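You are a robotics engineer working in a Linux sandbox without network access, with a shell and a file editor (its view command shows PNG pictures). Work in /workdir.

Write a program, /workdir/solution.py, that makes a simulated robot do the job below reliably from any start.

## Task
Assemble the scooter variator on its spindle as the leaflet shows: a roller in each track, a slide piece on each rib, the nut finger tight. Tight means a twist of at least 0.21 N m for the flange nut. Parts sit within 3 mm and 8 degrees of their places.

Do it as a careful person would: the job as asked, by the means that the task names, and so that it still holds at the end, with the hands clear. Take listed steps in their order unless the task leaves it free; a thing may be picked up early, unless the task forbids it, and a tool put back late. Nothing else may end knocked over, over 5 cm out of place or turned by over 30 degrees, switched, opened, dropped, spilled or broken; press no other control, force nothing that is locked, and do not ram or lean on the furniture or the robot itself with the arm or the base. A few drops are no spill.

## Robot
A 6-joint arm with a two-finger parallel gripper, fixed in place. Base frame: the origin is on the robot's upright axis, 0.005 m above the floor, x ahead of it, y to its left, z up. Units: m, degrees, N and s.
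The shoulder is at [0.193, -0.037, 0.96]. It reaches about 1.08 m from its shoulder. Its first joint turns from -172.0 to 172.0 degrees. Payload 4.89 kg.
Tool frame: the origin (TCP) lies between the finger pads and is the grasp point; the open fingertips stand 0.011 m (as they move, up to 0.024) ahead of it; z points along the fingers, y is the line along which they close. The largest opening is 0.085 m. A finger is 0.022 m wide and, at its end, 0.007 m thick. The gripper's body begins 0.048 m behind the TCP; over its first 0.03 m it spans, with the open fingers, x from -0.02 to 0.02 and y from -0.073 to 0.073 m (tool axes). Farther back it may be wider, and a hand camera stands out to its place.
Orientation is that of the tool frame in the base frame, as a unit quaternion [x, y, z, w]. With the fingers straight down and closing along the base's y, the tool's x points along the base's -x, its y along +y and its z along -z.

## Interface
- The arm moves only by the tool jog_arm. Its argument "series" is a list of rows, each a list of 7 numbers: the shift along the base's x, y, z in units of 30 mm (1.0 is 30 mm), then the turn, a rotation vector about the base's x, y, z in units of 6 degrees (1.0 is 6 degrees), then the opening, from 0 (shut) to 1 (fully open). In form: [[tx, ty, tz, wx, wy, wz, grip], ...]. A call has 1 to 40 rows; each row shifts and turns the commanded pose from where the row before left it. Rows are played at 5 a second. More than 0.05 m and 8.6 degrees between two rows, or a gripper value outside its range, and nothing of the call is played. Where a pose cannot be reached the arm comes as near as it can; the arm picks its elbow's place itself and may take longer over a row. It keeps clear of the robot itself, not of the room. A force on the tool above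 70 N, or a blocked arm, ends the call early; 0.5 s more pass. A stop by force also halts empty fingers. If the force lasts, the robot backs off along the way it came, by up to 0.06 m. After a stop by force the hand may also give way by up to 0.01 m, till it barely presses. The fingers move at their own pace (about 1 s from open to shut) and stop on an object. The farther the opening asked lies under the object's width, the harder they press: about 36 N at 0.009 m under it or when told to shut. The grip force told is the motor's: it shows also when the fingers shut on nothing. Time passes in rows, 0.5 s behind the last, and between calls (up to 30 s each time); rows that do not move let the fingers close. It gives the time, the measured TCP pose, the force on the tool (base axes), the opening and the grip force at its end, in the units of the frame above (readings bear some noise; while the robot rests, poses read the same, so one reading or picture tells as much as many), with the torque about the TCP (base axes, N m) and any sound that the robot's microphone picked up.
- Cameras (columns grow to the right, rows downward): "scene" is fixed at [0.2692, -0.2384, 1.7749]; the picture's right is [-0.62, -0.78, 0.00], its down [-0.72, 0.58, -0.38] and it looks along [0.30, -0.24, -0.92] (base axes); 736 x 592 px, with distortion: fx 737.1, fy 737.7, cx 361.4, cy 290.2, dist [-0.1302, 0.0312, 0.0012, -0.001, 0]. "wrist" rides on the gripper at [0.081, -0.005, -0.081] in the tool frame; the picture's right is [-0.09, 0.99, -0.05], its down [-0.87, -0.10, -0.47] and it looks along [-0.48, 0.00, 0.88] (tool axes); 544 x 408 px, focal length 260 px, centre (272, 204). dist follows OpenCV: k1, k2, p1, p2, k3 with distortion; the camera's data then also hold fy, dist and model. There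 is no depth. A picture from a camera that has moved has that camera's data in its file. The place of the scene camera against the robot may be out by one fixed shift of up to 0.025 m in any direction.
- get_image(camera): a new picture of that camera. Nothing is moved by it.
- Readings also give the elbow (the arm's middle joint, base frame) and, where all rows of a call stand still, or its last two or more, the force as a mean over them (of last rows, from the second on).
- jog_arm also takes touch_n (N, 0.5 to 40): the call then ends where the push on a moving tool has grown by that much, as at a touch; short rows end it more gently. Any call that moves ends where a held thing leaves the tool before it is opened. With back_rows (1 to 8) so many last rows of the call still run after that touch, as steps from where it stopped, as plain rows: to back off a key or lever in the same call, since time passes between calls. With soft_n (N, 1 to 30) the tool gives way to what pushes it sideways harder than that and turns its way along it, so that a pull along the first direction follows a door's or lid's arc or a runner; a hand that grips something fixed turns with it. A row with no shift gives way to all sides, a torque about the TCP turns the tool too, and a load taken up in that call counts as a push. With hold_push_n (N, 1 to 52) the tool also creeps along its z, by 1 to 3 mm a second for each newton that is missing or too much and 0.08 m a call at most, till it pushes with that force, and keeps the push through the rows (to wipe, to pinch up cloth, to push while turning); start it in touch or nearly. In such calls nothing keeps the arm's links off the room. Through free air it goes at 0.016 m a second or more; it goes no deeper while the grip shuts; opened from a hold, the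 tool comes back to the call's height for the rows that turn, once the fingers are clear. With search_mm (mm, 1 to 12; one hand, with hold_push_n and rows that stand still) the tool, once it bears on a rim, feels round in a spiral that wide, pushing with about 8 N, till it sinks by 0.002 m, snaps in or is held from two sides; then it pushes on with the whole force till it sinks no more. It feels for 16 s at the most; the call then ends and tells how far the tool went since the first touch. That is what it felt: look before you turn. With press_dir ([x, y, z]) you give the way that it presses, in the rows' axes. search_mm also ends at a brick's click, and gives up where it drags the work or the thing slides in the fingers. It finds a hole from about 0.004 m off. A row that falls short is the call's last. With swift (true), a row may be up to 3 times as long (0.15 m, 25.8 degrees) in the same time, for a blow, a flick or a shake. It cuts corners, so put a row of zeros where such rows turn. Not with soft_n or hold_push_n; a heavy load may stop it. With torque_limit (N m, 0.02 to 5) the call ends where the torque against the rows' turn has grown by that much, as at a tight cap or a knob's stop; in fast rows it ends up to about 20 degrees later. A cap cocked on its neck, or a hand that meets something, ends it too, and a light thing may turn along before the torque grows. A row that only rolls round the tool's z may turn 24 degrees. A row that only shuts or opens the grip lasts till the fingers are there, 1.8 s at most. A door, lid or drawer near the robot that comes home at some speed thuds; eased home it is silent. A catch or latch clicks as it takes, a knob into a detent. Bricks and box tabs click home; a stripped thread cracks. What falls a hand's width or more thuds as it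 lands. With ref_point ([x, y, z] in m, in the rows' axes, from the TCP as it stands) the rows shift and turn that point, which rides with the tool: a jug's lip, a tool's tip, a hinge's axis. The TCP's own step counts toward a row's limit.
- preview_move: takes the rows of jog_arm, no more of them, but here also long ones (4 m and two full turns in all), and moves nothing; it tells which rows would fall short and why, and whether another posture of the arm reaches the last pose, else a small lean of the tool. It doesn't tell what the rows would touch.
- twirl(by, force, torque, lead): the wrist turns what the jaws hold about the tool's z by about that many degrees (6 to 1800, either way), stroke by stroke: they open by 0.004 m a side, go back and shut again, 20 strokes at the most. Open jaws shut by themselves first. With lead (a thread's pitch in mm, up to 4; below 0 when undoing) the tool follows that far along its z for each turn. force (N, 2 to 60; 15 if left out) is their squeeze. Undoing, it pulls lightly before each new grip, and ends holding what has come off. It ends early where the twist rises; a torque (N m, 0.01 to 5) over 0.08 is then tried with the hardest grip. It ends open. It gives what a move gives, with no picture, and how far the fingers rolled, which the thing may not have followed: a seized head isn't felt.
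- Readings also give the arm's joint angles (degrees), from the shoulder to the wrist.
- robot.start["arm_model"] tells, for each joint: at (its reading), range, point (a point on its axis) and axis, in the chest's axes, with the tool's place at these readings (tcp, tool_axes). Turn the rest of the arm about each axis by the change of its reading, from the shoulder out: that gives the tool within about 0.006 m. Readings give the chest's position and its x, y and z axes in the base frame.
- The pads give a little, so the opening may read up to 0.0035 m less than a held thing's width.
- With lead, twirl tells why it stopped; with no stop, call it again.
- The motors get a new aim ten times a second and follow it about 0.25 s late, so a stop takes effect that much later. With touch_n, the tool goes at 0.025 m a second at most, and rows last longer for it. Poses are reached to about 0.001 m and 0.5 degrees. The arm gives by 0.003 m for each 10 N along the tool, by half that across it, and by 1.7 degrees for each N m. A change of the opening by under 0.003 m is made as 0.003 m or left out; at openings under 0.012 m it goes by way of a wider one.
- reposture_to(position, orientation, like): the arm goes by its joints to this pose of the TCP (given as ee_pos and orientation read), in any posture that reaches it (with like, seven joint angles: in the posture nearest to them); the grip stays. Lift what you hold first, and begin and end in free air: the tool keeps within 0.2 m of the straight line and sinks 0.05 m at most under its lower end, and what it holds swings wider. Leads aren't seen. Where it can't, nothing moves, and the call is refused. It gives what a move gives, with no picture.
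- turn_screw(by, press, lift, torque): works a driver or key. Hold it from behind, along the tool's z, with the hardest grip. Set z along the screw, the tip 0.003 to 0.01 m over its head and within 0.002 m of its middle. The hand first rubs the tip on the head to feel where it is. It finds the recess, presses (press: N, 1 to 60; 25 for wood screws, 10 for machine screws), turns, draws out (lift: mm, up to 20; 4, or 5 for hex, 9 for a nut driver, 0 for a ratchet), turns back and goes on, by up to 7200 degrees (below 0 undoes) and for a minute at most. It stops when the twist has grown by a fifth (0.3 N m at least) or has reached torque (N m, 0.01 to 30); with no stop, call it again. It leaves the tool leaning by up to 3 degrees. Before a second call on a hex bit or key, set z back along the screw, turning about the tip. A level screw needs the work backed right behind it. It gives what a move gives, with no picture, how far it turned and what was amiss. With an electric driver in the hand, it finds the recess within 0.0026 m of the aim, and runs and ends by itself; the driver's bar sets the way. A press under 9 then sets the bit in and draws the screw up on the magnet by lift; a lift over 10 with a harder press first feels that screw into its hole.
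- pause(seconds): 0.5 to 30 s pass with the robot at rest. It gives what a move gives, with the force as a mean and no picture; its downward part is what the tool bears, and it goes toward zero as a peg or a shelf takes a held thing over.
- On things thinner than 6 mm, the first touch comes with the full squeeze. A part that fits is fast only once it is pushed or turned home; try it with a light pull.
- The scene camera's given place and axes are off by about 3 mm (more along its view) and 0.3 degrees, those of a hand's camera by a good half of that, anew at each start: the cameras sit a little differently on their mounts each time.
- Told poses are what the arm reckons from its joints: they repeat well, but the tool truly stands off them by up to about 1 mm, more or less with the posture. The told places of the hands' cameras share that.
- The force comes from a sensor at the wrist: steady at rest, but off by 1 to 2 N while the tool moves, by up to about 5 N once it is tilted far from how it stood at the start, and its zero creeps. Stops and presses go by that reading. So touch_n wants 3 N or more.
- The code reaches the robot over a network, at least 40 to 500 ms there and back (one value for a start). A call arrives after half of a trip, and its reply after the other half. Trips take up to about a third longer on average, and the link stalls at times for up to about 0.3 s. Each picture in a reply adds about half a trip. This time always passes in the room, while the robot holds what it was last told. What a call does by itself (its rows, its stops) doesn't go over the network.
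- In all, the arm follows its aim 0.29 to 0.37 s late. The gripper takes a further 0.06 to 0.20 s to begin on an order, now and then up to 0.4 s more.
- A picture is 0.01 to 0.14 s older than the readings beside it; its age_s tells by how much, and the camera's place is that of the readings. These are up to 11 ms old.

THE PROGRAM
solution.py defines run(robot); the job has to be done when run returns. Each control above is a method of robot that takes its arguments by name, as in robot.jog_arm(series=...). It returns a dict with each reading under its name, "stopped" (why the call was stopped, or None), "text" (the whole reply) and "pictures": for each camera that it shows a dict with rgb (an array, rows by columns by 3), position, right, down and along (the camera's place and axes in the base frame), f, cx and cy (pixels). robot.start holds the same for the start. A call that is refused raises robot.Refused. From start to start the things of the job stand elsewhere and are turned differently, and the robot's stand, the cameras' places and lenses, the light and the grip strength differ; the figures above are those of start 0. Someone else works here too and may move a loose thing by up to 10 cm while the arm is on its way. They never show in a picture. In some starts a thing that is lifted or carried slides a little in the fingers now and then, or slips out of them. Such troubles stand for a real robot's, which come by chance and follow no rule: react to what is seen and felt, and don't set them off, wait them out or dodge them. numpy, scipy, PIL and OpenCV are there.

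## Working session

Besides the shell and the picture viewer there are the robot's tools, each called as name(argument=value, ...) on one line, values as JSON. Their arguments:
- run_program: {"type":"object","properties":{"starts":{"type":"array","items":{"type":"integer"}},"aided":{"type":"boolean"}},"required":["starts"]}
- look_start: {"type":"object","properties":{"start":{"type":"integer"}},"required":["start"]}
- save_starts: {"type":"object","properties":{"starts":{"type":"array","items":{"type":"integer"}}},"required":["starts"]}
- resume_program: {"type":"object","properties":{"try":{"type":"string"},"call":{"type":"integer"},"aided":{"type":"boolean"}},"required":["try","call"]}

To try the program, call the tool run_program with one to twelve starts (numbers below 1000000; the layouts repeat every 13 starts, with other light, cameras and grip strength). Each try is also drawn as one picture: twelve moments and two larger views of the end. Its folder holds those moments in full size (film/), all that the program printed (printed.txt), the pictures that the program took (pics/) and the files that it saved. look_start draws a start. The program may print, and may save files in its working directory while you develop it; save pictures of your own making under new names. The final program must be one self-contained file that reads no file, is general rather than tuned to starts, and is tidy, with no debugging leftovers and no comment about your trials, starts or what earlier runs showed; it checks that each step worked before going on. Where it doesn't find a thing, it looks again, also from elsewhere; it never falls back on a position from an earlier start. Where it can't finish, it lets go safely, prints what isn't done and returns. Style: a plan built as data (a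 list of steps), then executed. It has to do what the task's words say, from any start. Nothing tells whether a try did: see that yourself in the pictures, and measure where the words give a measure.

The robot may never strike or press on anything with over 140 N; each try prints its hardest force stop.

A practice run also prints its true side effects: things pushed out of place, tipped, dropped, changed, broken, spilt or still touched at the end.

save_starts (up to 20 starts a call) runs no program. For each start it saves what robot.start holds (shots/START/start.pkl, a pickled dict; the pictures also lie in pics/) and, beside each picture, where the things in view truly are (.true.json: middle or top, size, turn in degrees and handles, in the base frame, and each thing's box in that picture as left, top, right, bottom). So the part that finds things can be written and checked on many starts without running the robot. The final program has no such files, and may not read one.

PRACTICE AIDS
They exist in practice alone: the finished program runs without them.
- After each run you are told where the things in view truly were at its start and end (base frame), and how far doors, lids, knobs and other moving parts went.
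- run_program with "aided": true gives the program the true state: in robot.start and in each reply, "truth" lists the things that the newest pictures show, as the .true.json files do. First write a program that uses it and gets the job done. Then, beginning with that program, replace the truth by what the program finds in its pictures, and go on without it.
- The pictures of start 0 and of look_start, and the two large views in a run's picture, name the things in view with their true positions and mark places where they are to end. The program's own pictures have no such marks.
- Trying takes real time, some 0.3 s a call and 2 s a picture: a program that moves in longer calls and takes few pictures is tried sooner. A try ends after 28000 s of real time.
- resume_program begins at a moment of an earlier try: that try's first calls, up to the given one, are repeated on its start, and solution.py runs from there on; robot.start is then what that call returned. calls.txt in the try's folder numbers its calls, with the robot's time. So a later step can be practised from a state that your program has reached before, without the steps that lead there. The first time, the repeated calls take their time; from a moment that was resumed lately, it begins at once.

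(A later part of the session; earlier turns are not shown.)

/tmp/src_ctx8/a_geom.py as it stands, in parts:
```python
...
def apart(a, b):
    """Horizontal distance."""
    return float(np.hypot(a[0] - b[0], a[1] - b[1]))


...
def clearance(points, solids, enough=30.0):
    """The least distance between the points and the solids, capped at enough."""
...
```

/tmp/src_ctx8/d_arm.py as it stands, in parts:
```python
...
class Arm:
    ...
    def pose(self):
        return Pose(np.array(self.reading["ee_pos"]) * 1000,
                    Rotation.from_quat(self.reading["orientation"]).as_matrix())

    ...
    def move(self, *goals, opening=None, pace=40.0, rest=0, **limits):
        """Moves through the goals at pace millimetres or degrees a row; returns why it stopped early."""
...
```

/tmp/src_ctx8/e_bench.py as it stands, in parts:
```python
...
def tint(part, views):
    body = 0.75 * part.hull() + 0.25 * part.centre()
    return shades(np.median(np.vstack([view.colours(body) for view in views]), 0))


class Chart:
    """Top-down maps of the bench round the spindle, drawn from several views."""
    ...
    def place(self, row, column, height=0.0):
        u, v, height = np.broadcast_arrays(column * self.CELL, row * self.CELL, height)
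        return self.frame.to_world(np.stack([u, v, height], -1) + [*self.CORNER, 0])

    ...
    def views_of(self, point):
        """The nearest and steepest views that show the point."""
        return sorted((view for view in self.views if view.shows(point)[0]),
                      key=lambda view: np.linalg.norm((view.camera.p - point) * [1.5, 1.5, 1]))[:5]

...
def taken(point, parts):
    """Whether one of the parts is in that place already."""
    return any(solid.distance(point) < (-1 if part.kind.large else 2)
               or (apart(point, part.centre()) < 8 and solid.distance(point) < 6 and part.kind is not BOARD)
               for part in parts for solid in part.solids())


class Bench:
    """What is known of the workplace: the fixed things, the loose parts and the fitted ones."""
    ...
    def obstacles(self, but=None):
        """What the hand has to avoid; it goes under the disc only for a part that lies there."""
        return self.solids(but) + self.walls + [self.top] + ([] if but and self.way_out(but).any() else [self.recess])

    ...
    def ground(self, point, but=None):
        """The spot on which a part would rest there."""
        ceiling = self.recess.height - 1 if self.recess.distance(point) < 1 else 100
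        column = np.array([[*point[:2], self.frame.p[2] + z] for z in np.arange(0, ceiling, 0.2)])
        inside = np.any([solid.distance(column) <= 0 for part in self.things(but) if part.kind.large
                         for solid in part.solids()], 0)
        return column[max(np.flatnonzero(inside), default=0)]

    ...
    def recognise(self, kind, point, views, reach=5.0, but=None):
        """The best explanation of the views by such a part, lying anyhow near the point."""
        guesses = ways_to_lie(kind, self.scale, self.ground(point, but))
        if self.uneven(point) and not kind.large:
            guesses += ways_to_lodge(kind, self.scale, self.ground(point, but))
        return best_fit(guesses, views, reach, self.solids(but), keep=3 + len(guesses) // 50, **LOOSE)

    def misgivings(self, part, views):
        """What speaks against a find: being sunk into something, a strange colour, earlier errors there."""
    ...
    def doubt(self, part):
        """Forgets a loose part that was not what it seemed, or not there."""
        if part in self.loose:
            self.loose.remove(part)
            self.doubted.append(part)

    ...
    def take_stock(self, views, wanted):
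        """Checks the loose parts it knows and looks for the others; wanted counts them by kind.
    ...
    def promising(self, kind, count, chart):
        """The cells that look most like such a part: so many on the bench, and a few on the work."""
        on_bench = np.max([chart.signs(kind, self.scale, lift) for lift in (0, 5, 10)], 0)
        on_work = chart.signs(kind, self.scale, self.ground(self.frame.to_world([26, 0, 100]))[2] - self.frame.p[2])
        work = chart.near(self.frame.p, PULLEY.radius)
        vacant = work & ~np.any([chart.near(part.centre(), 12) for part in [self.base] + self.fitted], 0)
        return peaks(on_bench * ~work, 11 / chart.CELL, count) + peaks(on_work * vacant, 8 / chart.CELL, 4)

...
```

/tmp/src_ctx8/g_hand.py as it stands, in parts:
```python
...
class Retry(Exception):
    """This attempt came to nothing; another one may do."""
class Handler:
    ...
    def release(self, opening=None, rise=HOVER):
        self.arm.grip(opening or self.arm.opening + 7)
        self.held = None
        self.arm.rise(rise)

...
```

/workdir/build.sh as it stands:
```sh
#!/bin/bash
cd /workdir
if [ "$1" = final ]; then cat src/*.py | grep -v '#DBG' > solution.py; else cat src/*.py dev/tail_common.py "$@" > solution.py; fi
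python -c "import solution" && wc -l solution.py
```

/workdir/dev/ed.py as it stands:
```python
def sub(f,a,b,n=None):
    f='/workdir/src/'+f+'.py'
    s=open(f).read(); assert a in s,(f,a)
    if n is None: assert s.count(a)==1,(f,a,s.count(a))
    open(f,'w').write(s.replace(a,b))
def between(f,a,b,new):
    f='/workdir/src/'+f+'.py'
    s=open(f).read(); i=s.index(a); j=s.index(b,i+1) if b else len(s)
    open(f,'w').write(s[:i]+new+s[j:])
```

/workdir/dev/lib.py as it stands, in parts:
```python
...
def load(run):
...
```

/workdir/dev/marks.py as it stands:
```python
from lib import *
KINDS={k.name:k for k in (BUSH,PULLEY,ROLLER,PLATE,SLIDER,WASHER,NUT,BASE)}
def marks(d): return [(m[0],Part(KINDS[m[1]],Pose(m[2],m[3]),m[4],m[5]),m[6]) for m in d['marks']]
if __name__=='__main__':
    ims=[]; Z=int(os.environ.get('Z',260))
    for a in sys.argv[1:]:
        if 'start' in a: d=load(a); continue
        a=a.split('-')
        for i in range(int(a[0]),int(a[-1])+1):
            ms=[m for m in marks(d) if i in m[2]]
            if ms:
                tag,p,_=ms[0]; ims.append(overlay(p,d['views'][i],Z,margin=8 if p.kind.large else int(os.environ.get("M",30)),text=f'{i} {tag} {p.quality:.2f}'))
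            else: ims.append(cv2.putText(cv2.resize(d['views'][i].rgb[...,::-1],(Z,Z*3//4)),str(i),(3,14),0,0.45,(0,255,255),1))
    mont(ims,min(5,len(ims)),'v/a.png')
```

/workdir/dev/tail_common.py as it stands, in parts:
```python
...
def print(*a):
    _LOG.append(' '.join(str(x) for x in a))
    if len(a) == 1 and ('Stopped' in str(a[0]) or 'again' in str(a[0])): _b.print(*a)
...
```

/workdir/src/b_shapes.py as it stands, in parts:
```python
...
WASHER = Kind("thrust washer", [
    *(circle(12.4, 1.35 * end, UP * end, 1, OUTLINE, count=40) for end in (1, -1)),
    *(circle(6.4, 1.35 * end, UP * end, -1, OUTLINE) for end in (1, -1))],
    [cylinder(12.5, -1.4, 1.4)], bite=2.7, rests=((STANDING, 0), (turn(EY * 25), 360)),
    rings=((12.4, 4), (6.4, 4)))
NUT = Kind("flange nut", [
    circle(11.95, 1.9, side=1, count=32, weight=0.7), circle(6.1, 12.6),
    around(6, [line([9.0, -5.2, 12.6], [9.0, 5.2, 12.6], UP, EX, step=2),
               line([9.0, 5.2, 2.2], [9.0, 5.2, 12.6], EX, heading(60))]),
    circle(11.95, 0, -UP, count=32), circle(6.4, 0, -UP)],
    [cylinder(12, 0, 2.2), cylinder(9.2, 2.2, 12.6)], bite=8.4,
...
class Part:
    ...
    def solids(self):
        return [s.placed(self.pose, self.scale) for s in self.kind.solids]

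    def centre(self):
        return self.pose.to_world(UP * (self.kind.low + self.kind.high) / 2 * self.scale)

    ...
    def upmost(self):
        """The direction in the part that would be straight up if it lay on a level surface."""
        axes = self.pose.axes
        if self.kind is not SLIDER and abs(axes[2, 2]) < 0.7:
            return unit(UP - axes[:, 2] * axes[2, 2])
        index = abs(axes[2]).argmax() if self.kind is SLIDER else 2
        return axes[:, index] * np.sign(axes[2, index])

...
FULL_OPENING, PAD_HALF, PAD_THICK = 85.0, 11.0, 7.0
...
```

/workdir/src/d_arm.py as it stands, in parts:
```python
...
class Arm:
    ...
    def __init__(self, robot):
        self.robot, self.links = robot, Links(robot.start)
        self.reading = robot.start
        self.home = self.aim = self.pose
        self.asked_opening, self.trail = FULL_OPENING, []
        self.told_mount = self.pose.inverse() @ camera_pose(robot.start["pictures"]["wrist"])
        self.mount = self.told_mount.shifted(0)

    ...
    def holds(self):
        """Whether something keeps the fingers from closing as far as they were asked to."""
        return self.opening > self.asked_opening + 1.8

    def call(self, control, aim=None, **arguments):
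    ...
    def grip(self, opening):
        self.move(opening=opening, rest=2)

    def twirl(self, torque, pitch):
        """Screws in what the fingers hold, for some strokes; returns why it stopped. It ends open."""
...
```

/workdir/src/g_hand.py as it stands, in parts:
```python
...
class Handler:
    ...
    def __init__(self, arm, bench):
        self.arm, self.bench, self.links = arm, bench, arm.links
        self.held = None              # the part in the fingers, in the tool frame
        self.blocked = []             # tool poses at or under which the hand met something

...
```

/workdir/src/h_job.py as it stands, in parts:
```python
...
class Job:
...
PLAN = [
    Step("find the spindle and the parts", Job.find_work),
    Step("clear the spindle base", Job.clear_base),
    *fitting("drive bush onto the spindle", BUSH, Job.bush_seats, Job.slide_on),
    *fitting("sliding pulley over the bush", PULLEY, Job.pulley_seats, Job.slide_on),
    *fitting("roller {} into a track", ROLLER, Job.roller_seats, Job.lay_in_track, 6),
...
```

```bash
cd /workdir && awk '/pick thrust washer/{f=1} f' runs/038_start105/log.txt | grep -vE "^     (pulley| plate)" | cut -c1-165 | head -60; echo ======; awk '/pick thrust washer/{f=1} f' runs/038_start110/log.txt | grep -vE "^     (pulley| plate)" | cut -c1-200 | head -34
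```

```text
pick thrust washer final True lean [0. 0. 0.] roll 0 open 32.1 tips 13.3 
  left 0.5 width 24.1 view 113 q 0.39 before [ 0.78  0.21 23.39] after [ 0.69  0.13 23.39] dyaw -0.0
   NOTE heard thud 893.2
   STOP stopped in row 13: the held thing left the tool; the commanded pose is now the measured one 893.2
LOST stopped in row 13: the held thing left the tool; the commanded pose is now the measured one 893.2 [ 28.76  -1.29 126.12]
thrust washer onto the spindle: the part slipped out of the fingers; trying again
stock [] 2 of 2
inspect thrust washer [120, 121, 122] q 0.51 moved [-0.14 -0.03 -0.42] foot -0.4 lean 33.4 tilt 33
  bedded [0.   0.   0.36] 5.5 [-86.09 -40.71   7.79]
pick thrust washer final False lean [0. 0. 0.] roll 77 open 26.9 tips 1.1 
  left -0.0 width 23.3 view 123 q 0.43 before [ 6.66  0.03 17.21] after [ 5.89  0.05 17.21] dyaw 0.7
  set down [  45.   -120.      1.36] left 1.0 lean [0. 0. 0.] drop 0.8
inspect thrust washer [124, 125] q 0.51 moved [ 0.55 -2.78 -0.67] foot -1.9 lean 6.1 tilt 6
  bedded [0.   0.   0.67] 6.1 [-132.26  -84.37    1.38]
pick thrust washer final True lean [0. 0. 0.] roll -2 open 32.1 tips 0.7 
  left 0.3 width 24.1 view 126 q 0.44 before [ 0.21  0.36 23.01] after [ 0.63 -0.19 23.01] dyaw 0.0
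   STOP stopped in row 7: the held thing left the tool; the commanded pose is now the measured one 984.7
LOST stopped in row 7: the held thing left the tool; the commanded pose is now the measured one 984.7 [ 33.68 -83.9  108.42]
thrust washer onto the spindle: the part slipped out of the fingers; trying again
stock [('thrust', np.float64(0.5))] 2 of 2
inspect thrust washer [133, 134, 135, 136] q 0.19 moved [-4.63 -4.1   2.3 ] foot 0.7 lean 35.6 tilt 36
thrust washer onto the spindle: the thrust washer is not where it was seen; trying again
stock [('thrust', np.float64(0.37))] 2 of 2
  search seat again washer [143, 144] q 0.00 [ 0.26  0.01 84.63] tilt 8
  under disc [np.float64(0.01), np.float64(0.01), np.float64(0.04), np.float64(0.04)]
inspect thrust washer [154, 155, 156] q 0.32 moved [ 1.16 -0.42 -0.66] foot 7.7 lean 6.3 tilt 6
thrust washer onto the spindle: the thrust washer is not where it was seen; trying again
stock [('thrust', np.float64(0.48))] 2 of 2
inspect thrust washer [163, 164, 165, 166] q 0.20 moved [-3.56 -1.43  2.26] foot 1.1 lean 39.1 tilt 39
thrust washer onto the spindle: the thrust washer is not where it was seen; trying again
stock [] 2 of 2
inspect thrust washer [173, 174, 175, 176] q 0.47 moved [-0.34 -0.17  0.83] foot -0.5 lean 5.7 tilt 6
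  bedded [ 0.    0.   -0.72] 5.7 [-137.45  -73.02    1.38]
pick thrust washer final True lean [0. 0. 0.] roll 2 open 32.3 tips 0.7 
  left 0.1 width 23.7 view 177 q 0.39 before [ 0.17  0.07 23.32] after [-0.64 -0.23 23.32] dyaw 0.0
  in hand 178 [-0.41  0.26  1.7 ] [ 0.    0.62 -0.  ] q 0.45 0.72 px 1.2 open 23.7 
  over [-0.05 -0.28 13.62] roll 1 lean [-0.03 -0.06  0.  ]
  bears, left 0.32 [ 0.25 -0.18  0.32] stopped in row 8: the force on
  confirm OK washer [179, 180] q 0.63 [ 0.19 -0.05 -0.85] lean 0.3 r 0.3 z 84.9 t 1277.8
inspect flange nut [181, 182] q 0.74 moved [-0.07  0.01 -0.6 ] foot -0.9 lean 1.1 tilt 1
pick flange nut final True lean [-0.  0.  0.] roll -25 open 25.8 tips 3.8 
  left -0.4 width 17.8 view 183 q 0.67 before [ 0.19  0.37 21.71] after [ 0.13  0.08 21.71] dyaw 0.1
  in hand 184 [ 0.02  0.01 -0.33] [0.   0.15 0.02] q 0.59 0.62 px 0.3 open 17.8 
  over [-0.22  0.27 12.7 ] roll -4 lean [-0.03 -0.12  0.  ]
  bears, left 7.70 [0.07 0.15 7.7 ] stopped in row 4: the force on
  twirl [0.18 0.17 5.8 ] None 1050.0 roll -155
  twirl [0.58 0.17 2.9 ] None 900.0 roll -155
  twirl [ 0.18 -0.33  2.9 ] the twist at the wrist rose to the torque asked for 80.0 roll -78
   STOP stopped in row 9: the torque grew by the amount asked; the commanded pose is now the measured one 1473.7
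  proof stopped in row 9: the torque grew by the amount asked; the commanded pose is now the measured one -0.09 [-0.03, 0.43, -0.05] turned -1.3 open 17.8
  confirm OK ge nut [185, 186] q 0.67 [0.26 0.04 0.36] lean 1.8 r 0.5 z 86.6 t 1484.1
The variator is assembled and its nut is tight.
real 1119 s, cpu 176 s
======
pick thrust washer final True lean [0. 0. 0.] roll -2 open 33.3 tips 13.2 
  left 0.1 width 24.8 view 122 q 0.58 before [ 0.05  0.48 23.63] after [ 0.17 -0.29 23.63] dyaw 0.0
  in hand 123 [-0.64  0.01  0.79] [-0.    1.74  0.1 ] q 0.67 0.72 px 0.4 open 24.8 
  over [-0.05  0.27 14.93] roll -2 lean [-1.44 10.21  0.  ]
LOST stopped in row 8: the force on the tool changed by as much as was asked; the commanded pose now lies on the row's line, as far along as the tool got 906.9 [ -2.73   4.73 112.85]
thrust washer onto the spindle: the part slipped out of the fingers; trying again
   STOP stopped in row 3: the held thing left the tool; the commanded pose is now the measured one 908.8
travel stopped , 1.4]
elbow: [0.3829, 0.028, 1.235]
joints allow a turn about the tool's z of: [170.0, -170.0]
chest position: [-0.0001, -0.0001, 0.9602]
chest axes: [[1.0, 0.0, 0.0001], [0.0, 1.0, 0.0], [-0.0001, 0.0, 1.0]]
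stopped in row 3: the held thing left the tool; the commanded pose is now the measured one
thrust washer onto the spindle: the arm was stopped on its way; trying again
stock [('thrust', np.float64(0.55))] 2 of 2
inspect thrust washer [130, 131, 132] q 0.22 moved [-2.89 -1.38  0.13] foot -1.3 lean 30.1 tilt 30
thrust washer onto the spindle: the thrust washer is not where it was seen; trying again
stock [('thrust', np.float64(0.46))] 2 of 2
  search seat again washer [139, 140] q 0.72 [ 0.11  0.56 87.24] tilt 3
  confirm OK washer [141, 142] q 0.74 [ 0.69 -0.22  0.44] lean 2.5 r 0.9 z 86.3 t 1012.3
inspect flange nut [143, 144] q 0.74 moved [0.1  0.07 0.02] foot -0.4 lean 0.2 tilt 0
pick flange nut final True lean [-0.  0.  0.] roll -103 open 26.4 tips 4.3 
  left -0.3 width 18.3 view 145 q 0.81 before [ 0.24  0.41 21.97] after [ 0.4  -0.29 21.97] dyaw 0.0
  in hand 146 [-0.02  0.03 -1.26] [ 0.02  1.48 -0.51] q 0.18 0.64 px 1.4 open 18.3 
  over [-0.29 -0.17 11.66] roll -7 lean [-0.1  -0.09  0.  ]
  bears, left 3.96 [-0.17 -0.11  3.96] stopped in row 5: the force on
  twirl [-0.49 -0.47  0.66] None 1040.0 roll -146
  twirl [-0.09  0.23 -1.44] the twist at the wrist rose to the torque asked for 665.0 roll -86
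   STOP stopped in row 7: the torque grew by the amount asked; the commanded pose is now the measured one 1187.2
  proof stopped in row 7: the torque grew by the amount asked; the commanded pose is now the measured one 0.0 [0.11, 0.46, -0.04] turned -0.7 open 18.3
  confirm OK ge nut [147, 148] q 0.70 [-0.17  0.2   0.2 ] lean 2.0 r 0.5 z 87.8 t 1197.4
The variator is assembled and its nut is tight.
real 909 s, cpu 122 s
```

```bash
cd /workdir && M=30 Z=260 python3 dev/marks.py 038_start105 120-121 124-125 133-136 154-155 163-164 173-176 038_start110 130-132
```

```text
(no output)
```

View /workdir/v/a.png

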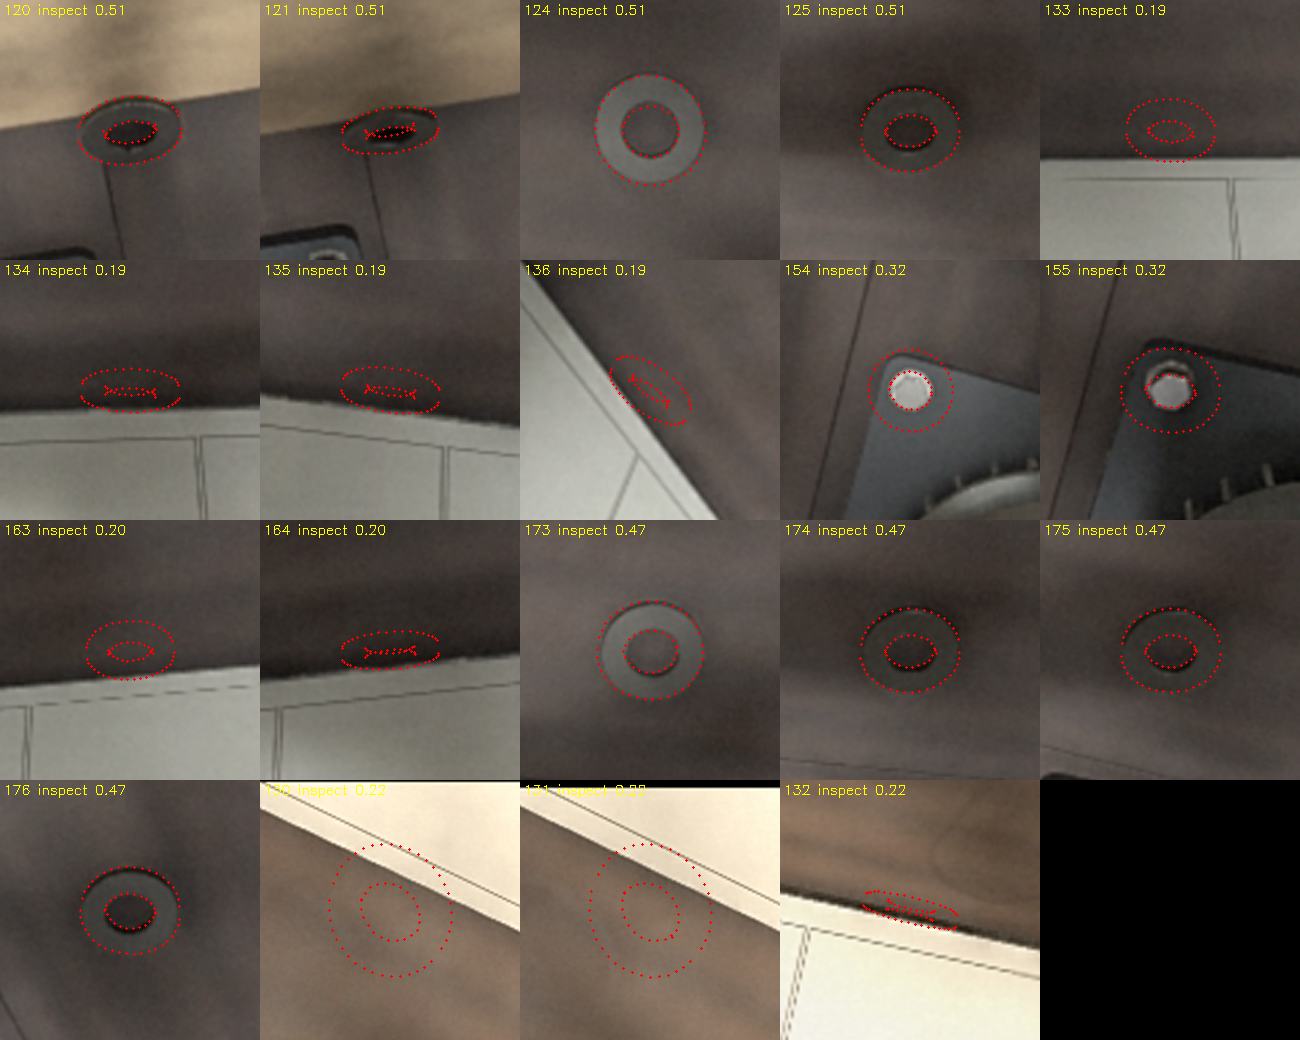

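```bash
cd /workdir/dev && grep -n "FAINT_EDGE =\|^CHANNELS" ../src/c_vision.py; cat t_rain.py | head -40; cat > t_105.py <<'E'
from marks import *
import lib
d=load('038_start105'); M=marks(d); V=d['views']
be=Bench(d['base'],V[:10]); be.take_stock(V[:10],Counter(s.arguments[0] for s in PLAN if s.action is Job.fit_part)); nut=[p for p in be.loose if p.kind is NUT]
be.fitted=[m[1] for m in M if m[0]=='confirm'][:12]
w=[m[1] for m in M if m[0]=='inspect' and 173 in m[2]][0]
for a in (127,137,157,167):
    vs=V[a:a+6]; ch=Chart(be.frame,vs); be.loose=nut[:]
    cells=be.promising(WASHER,60,ch); r=[i for i,c in enumerate(cells) if apart(ch.place(*c),w.centre())<7]
    p=be.recognise(WASHER,w.centre(),ch.views_of(w.centre()))
    print(a,'rank',r,'q %.2f mis %.2f'%(p.quality,be.misgivings(p,ch.views_of(w.centre()))),tint(p,ch.views_of(w.centre()))-be.tints[WASHER])
    out=[]; lib._cand=lambda s,p,b,doubt,l: out.append((round(p.quality+b,2),round(b,2),round(doubt,2),round(p.pose.tilt),round(apart(p.centre(),w.centre()))))
    be.take_stock(vs,Counter({WASHER:1,NUT:1})); print(np.array(sorted(out)[::-1][:4]))
E
python3 t_105.py
```

```text
3:CHANNELS = np.array([[0.33, 0.34, 0.33], [0.9, 0, -0.9], [-0.6, 1.2, -0.6]], np.float32)
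4:FAINT_EDGE = 2.5              # grey levels per pixel
from marks import *
class A: pass
ims=[]
for s in map(int,sys.argv[1:]):
    d=load(f'020_start{s}'); M=marks(d); V=d['views'][-2:]
    be=Bench(d['base'],d['views'][:10]); be.fitted=[m[1] for m in M if m[0]=='confirm'][-2:]
    job=Job.__new__(Job); job.bench=be; job.spindle=be.frame; job.follow_stack(V,span=20)
    arm=A(); arm.links=Links(start(s)); arm.mount=d['mount']; arm.aim=V[-1].tool; h=Handler(arm,be)
    be.footprints+=[m[1].centre() for m in M]
    t=time.time(); be.take_stock(V,Counter({ROLLER:6})); pu=be.fitted[-1]; print('start',s,'%.0fs'%(time.time()-t))
    e=PULLEY.edges; PULLEY.edges=e[:1]; ims.append(overlay([pu]+be.loose,V[-1],420,margin=2,text=str(s))); PULLEY.edges=e
    seats=job.roller_seats(); L=be.loose; F=list(be.fitted)
    for p in L:
        out=''
        for full in (0,1):
            be.loose=[p]; be.fitted=F+[Part(ROLLER,x,be.scale) for x in seats if full and apart(x.p,p.pose.p)>16]
            t=time.time(); g=h.choose_grip(p)
            if g:
                f=g.tool.to_world(finger_points(g.opening)); lo=f[:,2].min()
                out+=' | cost %3.0f depth %4.1f open %.0f lean %.0f to %4.0f %.0fs'%(g.cost,p.centre()[2]-lo,g.opening,180-g.tool.tilt,wrap(bearing(-g.tool.axes[:,2])-bearing(p.pose.p-pu.pose.p)),time.time()-t)
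            else: out+=' | none %.0fs'%(time.time()-t)
        c=pu.pose.to_local(p.centre())/be.scale
        print('  r %.1f a %4.0f z %.1f slant %2.0f q %.2f'%(np.hypot(*c[:2]),bearing(c),c[2],abs(90-p.pose.tilt),p.quality),out)
mont(ims,3,'/workdir/v/a.png')
stock [('roller', np.float64(0.57))] 14 of 14
127 rank [1] q 0.62 mis 0.00 [-0.07 -0.11 -0.04]
stock [] 2 of 2
[[  0.75   0.25   0.    32.   269.  ]
 [  0.75   0.13   0.     1.     1.  ]
 [  0.74   0.25   0.    32.   291.  ]
 [  0.73   0.25   0.    33.   268.  ]]
137 rank [3] q 0.45 mis 0.00 [ 0.02 -0.12 -0.04]
stock [('thrust', np.float64(0.38))] 2 of 2
[[  0.63   0.25   0.     4.   158.  ]
 [  0.58   0.13   0.    16.     0.  ]
 [  0.57   0.25   0.    36.   335.  ]
 [  0.56   0.25   0.    35.   356.  ]]
157 rank [1] q 0.58 mis 0.00 [ 0.1  -0.11  0.01]
stock [('thrust', np.float64(0.48))] 2 of 2
[[  0.72   0.23   0.    38.   267.  ]
 [  0.71   0.13   0.     2.     1.  ]
 [  0.68   0.21   0.    38.   267.  ]
 [  0.63   0.15   0.    36.   302.  ]]
167 rank [1] q 0.60 mis 0.00 [-0.07 -0.11 -0.  ]
stock [('thrust', np.float64(0.52))] 2 of 2
[[  0.77   0.25   0.    32.   269.  ]
 [  0.76   0.25   0.    32.   265.  ]
 [  0.74   0.25   0.    32.   266.  ]
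 [  0.74   0.14   0.     2.     0.  ]]
```

```bash
cd /workdir/dev && python3 - <<'E'
from ed import *
between('e_bench','''    def misgivings(self, part, views):''','''    def doubt(self, part):''','''    def misgivings(self, part, views):
        """What speaks against a find: it is sunk in or leans on nothing, has a strange colour, or misled before."""
        hull, firm = part.hull(), [self.top, *(solid for other in self.fixed for solid in other.solids())]
        sunk = max(0, -clearance(hull, firm) - 3, (self.ground(part.centre()) - part.centre())[2])
        raised_side = hull[np.argsort(hull[:, :2] @ part.upmost()[:2])[:len(hull) * 2 // 5]]
        afloat = (part.kind is WASHER) * max(0, clearance(raised_side, self.obstacles(part), 7) - 3)
        shade = tint(part, views)
        strange = 0 if part.kind.large else abs(shade - self.tints.get(part.kind, shade)).max()
        doubts = sum(other.kind is part.kind and taken(part.centre(), [other]) for other in self.doubted)
        return 0.04 * sunk + 0.05 * afloat + 0.3 * max(strange - 0.5, 0) + 0.15 * doubts

''')
E
python3 t_105.py; sed -n '/^def clearance/,/^def /p' ../src/a_geom.py
```

```text
stock [('roller', np.float64(0.57))] 14 of 14
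127 rank [1] q 0.62 mis 0.00 [-0.07 -0.11 -0.04]
stock [] 2 of 2
[[  0.75   0.13   0.     1.     1.  ]
 [  0.62   0.     0.     1.     1.  ]
 [  0.55   0.25   0.2   32.   269.  ]
 [  0.54   0.25   0.2   32.   291.  ]]
137 rank [3] q 0.45 mis 0.04 [ 0.02 -0.12 -0.04]
stock [('thrust', np.float64(0.41))] 2 of 2
[[  0.54   0.25   0.09   4.   158.  ]
 [  0.54   0.13   0.03  16.     0.  ]
 [  0.54   0.1    0.14 167.    81.  ]
 [  0.47   0.1    0.12 168.    92.  ]]
157 rank [1] q 0.58 mis 0.00 [ 0.1  -0.11  0.01]
stock [('thrust', np.float64(0.57))] 2 of 2
[[  0.71   0.13   0.     2.     1.  ]
 [  0.6    0.18   0.4    1.   263.  ]
 [  0.57   0.     0.     2.     1.  ]
 [  0.55   0.25   0.08   2.   158.  ]]
167 rank [1] q 0.60 mis 0.00 [-0.07 -0.11 -0.  ]
stock [] 2 of 2
[[  0.74   0.14   0.     2.     0.  ]
 [  0.6    0.     0.     2.     0.  ]
 [  0.57   0.25   0.2   32.   269.  ]
 [  0.56   0.25   0.2   32.   265.  ]]
def clearance(points, solids, enough=30.0):
    """The least distance between the points and the solids, capped at enough."""
    centre = points.mean(0)
    spread = np.linalg.norm(points - centre, axis=1).max()
    least = enough
    for solid in solids:
        if solid.distance(centre) - spread < least:
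            least = min(least, solid.distance(points).min())
    return float(least)
```

```bash
cd /workdir && python3 - <<'E'
import glob
n=0
for f in sorted(glob.glob('runs/0[123]*_start*/log.txt')):
    L=open(f).read().split('\n')
    for i,l in enumerate(L):
        if 'STOP' in l and 'left the tool' in l:
            n+=1
            if not any('LOST' in k for k in L[i+1:i+3]): print(f,[k[:70] for k in L[i-2:i+4]])
print(n)
E
```

```text
runs/013_start11/log.txt ['   NOTE heard thud 276.8', '   NOTE stopped in row 11 the held thing left the tool; the commanded ', '   STOP stopped in row 11: the held thing left the tool; the commanded', 'travel stopped stopped in row 11: the held thing left the tool; the co', "joints allow a turn about the tool's z of: [160.0, -180.0]", 'chest position: [-0.0001, -0.0, 0.9603]']
runs/014_start12/log.txt ['  not level 0.81', 'pick thrust washer final True lean [-0.  3.  0.] roll -0 open 33.4 tip', '   STOP stopped in row 1: the held thing left the tool; the commanded ', 'thrust washer onto the spindle: the fingers closed on nothing; trying ', 'stock [] 2 of 2', 'inspect thrust washer [115, 116] q 0.84 moved [-0.21  0.02  0.11] foot']
runs/015_start12/log.txt ['inspect thrust washer [13, 14] q 0.76 moved [-0.59  0.77  0.25] foot 1', '  not level 0.64', '   STOP stopped in row 2: the held thing left the tool; the commanded ', 'EXP h 0.5 under 3 lean 8 touch 0.2 z 0.2 3.3 F 0.0 -0.2 0.0 w 22.4 22.', 'inspect thrust washer [16, 17] q 0.78 moved [-1.69 -1.1  -0.53] foot 1', '  not level 0.65']
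runs/015_start12/log.txt ['inspect thrust washer [25, 26] q 0.79 moved [-0.54 -0.94 -0.35] foot 1', '  not level 0.69', '   STOP stopped in row 2: the held thing left the tool; the commanded ', 'EXP h None under 25 lean 7 touch 0.2 z 0.2 3.8 F 1.1 1.1 7.6 w 0.0 0.0', 'inspect thrust washer [28, 29] q 0.78 moved [-1.51  7.   -0.06] foot 1', '  not level 0.69']
runs/015_start12/log.txt ['inspect thrust washer [31, 32] q 0.78 moved [ 0.02  0.23 -0.23] foot 1', '  not level 0.71', '   STOP stopped in row 2: the held thing left the tool; the commanded ', 'EXP h 1.0 under 25 lean 5 touch 0.6 z 1.8 3.8 F 0.0 -0.5 3.1 w 0.0 0.0', 'inspect thrust washer [34, 35] q 0.81 moved [ -1.25 -11.21   0.04] foo', '  not level 0.73']
runs/015_start12/log.txt ['inspect thrust washer [34, 35] q 0.81 moved [ -1.25 -11.21   0.04] foo', '  not level 0.73', '   STOP stopped in row 2: the held thing left the tool; the commanded ', 'EXP h 1.6 under 25 lean 5 touch 0.4 z 1.5 3.8 F 0.7 0.1 4.1 w 0.0 0.0 ', 'inspect thrust washer [37, 38] q 0.78 moved [-1.68  5.24 -0.27] foot 1', '  not level 0.71']
runs/015_start3/log.txt ['inspect thrust washer [39, 40] q 0.80 moved [ 0.03  0.12 -0.03] foot 9', '  not level 0.77', '   STOP stopped in row 2: the held thing left the tool; the commanded ', 'EXP h 1.6 under 25 lean 3 touch 0.4 z 1.4 3.3 F -0.2 -0.3 3.3 w 0.0 0.', 'inspect thrust washer [42, 43] q 0.77 moved [ 1.7  -8.71  0.27] foot 1', 'EXP h None under 1.5 lean 0 touch -0.2 z -0.2 0.0 F 0.6 0.6 0.3 w 24.9']
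runs/015_start3/log.txt ['inspect thrust washer [48, 49] q 0.76 moved [ 0.27  0.58 -0.3 ] foot 1', '  not level 0.74', '   STOP stopped in row 2: the held thing left the tool; the commanded ', 'EXP h -1 under 3 lean 2 touch 0.5 z 0.4 2.4 F -0.7 1.8 4.9 w 22.5 20.4', 'Traceback (most recent call last):', '  File "solution.py", line 1878, in run']
runs/015_start8/log.txt ['inspect thrust washer [19, 20] q 0.76 moved [-0.67 -0.89  0.39] foot 1', '  not level 0.54', '   STOP stopped in row 2: the held thing left the tool; the commanded ', 'EXP h 1.6 under 3 lean 12 touch 0.0 z 1.9 3.7 F -0.3 -1.0 0.1 w 21.7 2', 'inspect thrust washer [22, 23] q 0.75 moved [ 6.73  8.64 -0.66] foot 1', '  not level 0.67']
runs/015_start8/log.txt ['inspect thrust washer [25, 26] q 0.71 moved [ 0.28 -0.59  0.23] foot 1', '  not level 0.59', '   STOP stopped in row 2: the held thing left the tool; the commanded ', 'EXP h None under 25 lean 10 touch 0.9 z 0.9 0.5 F 0.0 0.0 -0.2 w 0.0 0', 'inspect thrust washer [28, 29] q 0.12 moved [ 1.15 -1.95 -0.45] foot 9', "stock [('roller', np.float64(0.57))] 14 of 14"]
runs/015_start8/log.txt ['inspect thrust washer [36, 37] q 0.79 moved [-0.13 -0.08  0.03] foot 9', '  not level 0.72', '   STOP stopped in row 2: the held thing left the tool; the commanded ', 'EXP h 1.0 under 25 lean 4 touch 0.1 z 1.1 2.9 F 0.9 0.5 4.2 w 0.0 0.0 ', 'inspect thrust washer [39, 40] q 0.76 moved [ 5.52  5.09 -0.46] foot 9', '  not level 0.72']
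runs/015_start8/log.txt ['inspect thrust washer [39, 40] q 0.76 moved [ 5.52  5.09 -0.46] foot 9', '  not level 0.72', '   STOP stopped in row 2: the held thing left the tool; the commanded ', 'EXP h 1.6 under 25 lean 3 touch 0.3 z 2.0 3.2 F 0.1 -0.5 2.1 w 0.0 0.0', 'inspect thrust washer [42, 43] q 0.74 moved [-8.67 -7.24  0.36] foot 9', '  not level 0.68']
runs/016_start12/log.txt ['  bedded [ 0.05  0.14 -1.5 ] [ 0.   -0.15  0.99] [-0.   -0.15  0.99] 0', '  not level 0.56', '   STOP stopped in row 2: the held thing left the tool; the commanded ', 'EXP push 6 under 25 bite 3.7 shift 0 touch 1.1 z 1.0 1.9 F 4.8 5.7 w 2', 'inspect thrust washer [13, 14] q 0.18 moved [ 9.18  7.28 -2.81] foot 9', 'stock [] 14 of 14']
runs/023_start4/log.txt ['first 1 a-90 r19 z20.5 s6 y89 | a29 r21 z21.1 s54 y7', 'a-90 z26 W11.8 left -0.8 closed 5.2 [-0.4, 0.3, 4.8] after 4.8 False 3', '   STOP stopped in row 2: the held thing left the tool; the commanded ', 'a-90 z24 W14.7 left 0.2 closed 8.0 [0.2, 0.8, 0.7] after 8.0 False 5', 'a-90 z22 W15.9 left 11.6 closed 10.0 [0.7, 0.2, 0.0] after 10.0 False ', 'a-90 z20 W16.0 left 0.5 closed 15.6 [0.3, 0.4, 2.9] after 15.6 True 9']
runs/023_start4/log.txt ['a-90 z20 W16.0 left 0.5 closed 15.6 [0.3, 0.4, 2.9] after 15.6 True 9', 'still True', '   STOP stopped in row 5: the held thing left the tool; the commanded ', 'a29 z26 W9.2 left 1.7 closed 0.0 [0.8, 0.1, 7.4] after 4.0 False 11', '   STOP stopped in row 5: the held thing left the tool; the commanded ', 'a29 z24 W13.6 left -0.4 closed 2.0 [1.1, -1.2, 7.9] after 8.0 False 13']
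runs/023_start4/log.txt ['   STOP stopped in row 5: the held thing left the tool; the commanded ', 'a29 z26 W9.2 left 1.7 closed 0.0 [0.8, 0.1, 7.4] after 4.0 False 11', '   STOP stopped in row 5: the held thing left the tool; the commanded ', 'a29 z24 W13.6 left -0.4 closed 2.0 [1.1, -1.2, 7.9] after 8.0 False 13', 'a29 z22 W17.6 left 16.6 closed 12.0 [0.7, 0.6, 1.0] after 12.0 False 1', 'a29 z20 W20.2 left 18.6 closed 14.0 [0.9, 0.2, 0.2] after 14.0 False 1']
runs/038_start110/log.txt ['LOST stopped in row 8: the force on the tool changed by as much as was', 'thrust washer onto the spindle: the part slipped out of the fingers; t', '   STOP stopped in row 3: the held thing left the tool; the commanded ', 'travel stopped , 1.4]', 'elbow: [0.3829, 0.028, 1.235]', "joints allow a turn about the tool's z of: [170.0, -170.0]"]
63
```

```bash
cd /workdir/dev && python3 - <<'E'
from ed import *
sub('d_arm','''        self.asked_opening, self.trail = FULL_OPENING, []
''','''        self.asked_opening, self.trail, self.slipped = FULL_OPENING, [], False
''')
sub('d_arm','''        """Whether something keeps the fingers from closing as far as they were asked to."""
        return self.opening > self.asked_opening + 1.8
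''','''        """Whether what the fingers took still keeps them from closing as far as they were asked to."""
        return self.opening > self.asked_opening + 1.8 and not self.slipped
''')
sub('d_arm','''        self.aim = self.pose
        if aim is not None''','''        self.aim = self.pose
        self.slipped |= "left the tool" in (self.reading["stopped"] or "")
        if aim is not None''')
sub('d_arm','''        self.move(opening=opening, rest=2)
''','''        self.move(opening=opening, rest=2)
        self.slipped = False
''')
sub('g_hand','''            self.held = None
            raise Retry("the part slipped out of the fingers")''','''            self.release(self.arm.opening + 3.5, 10)      # the fingers may have shut on the spindle instead
            raise Retry("the part slipped out of the fingers")''')
E
cd .. && ./build.sh
```

```text
2236 solution.py
```

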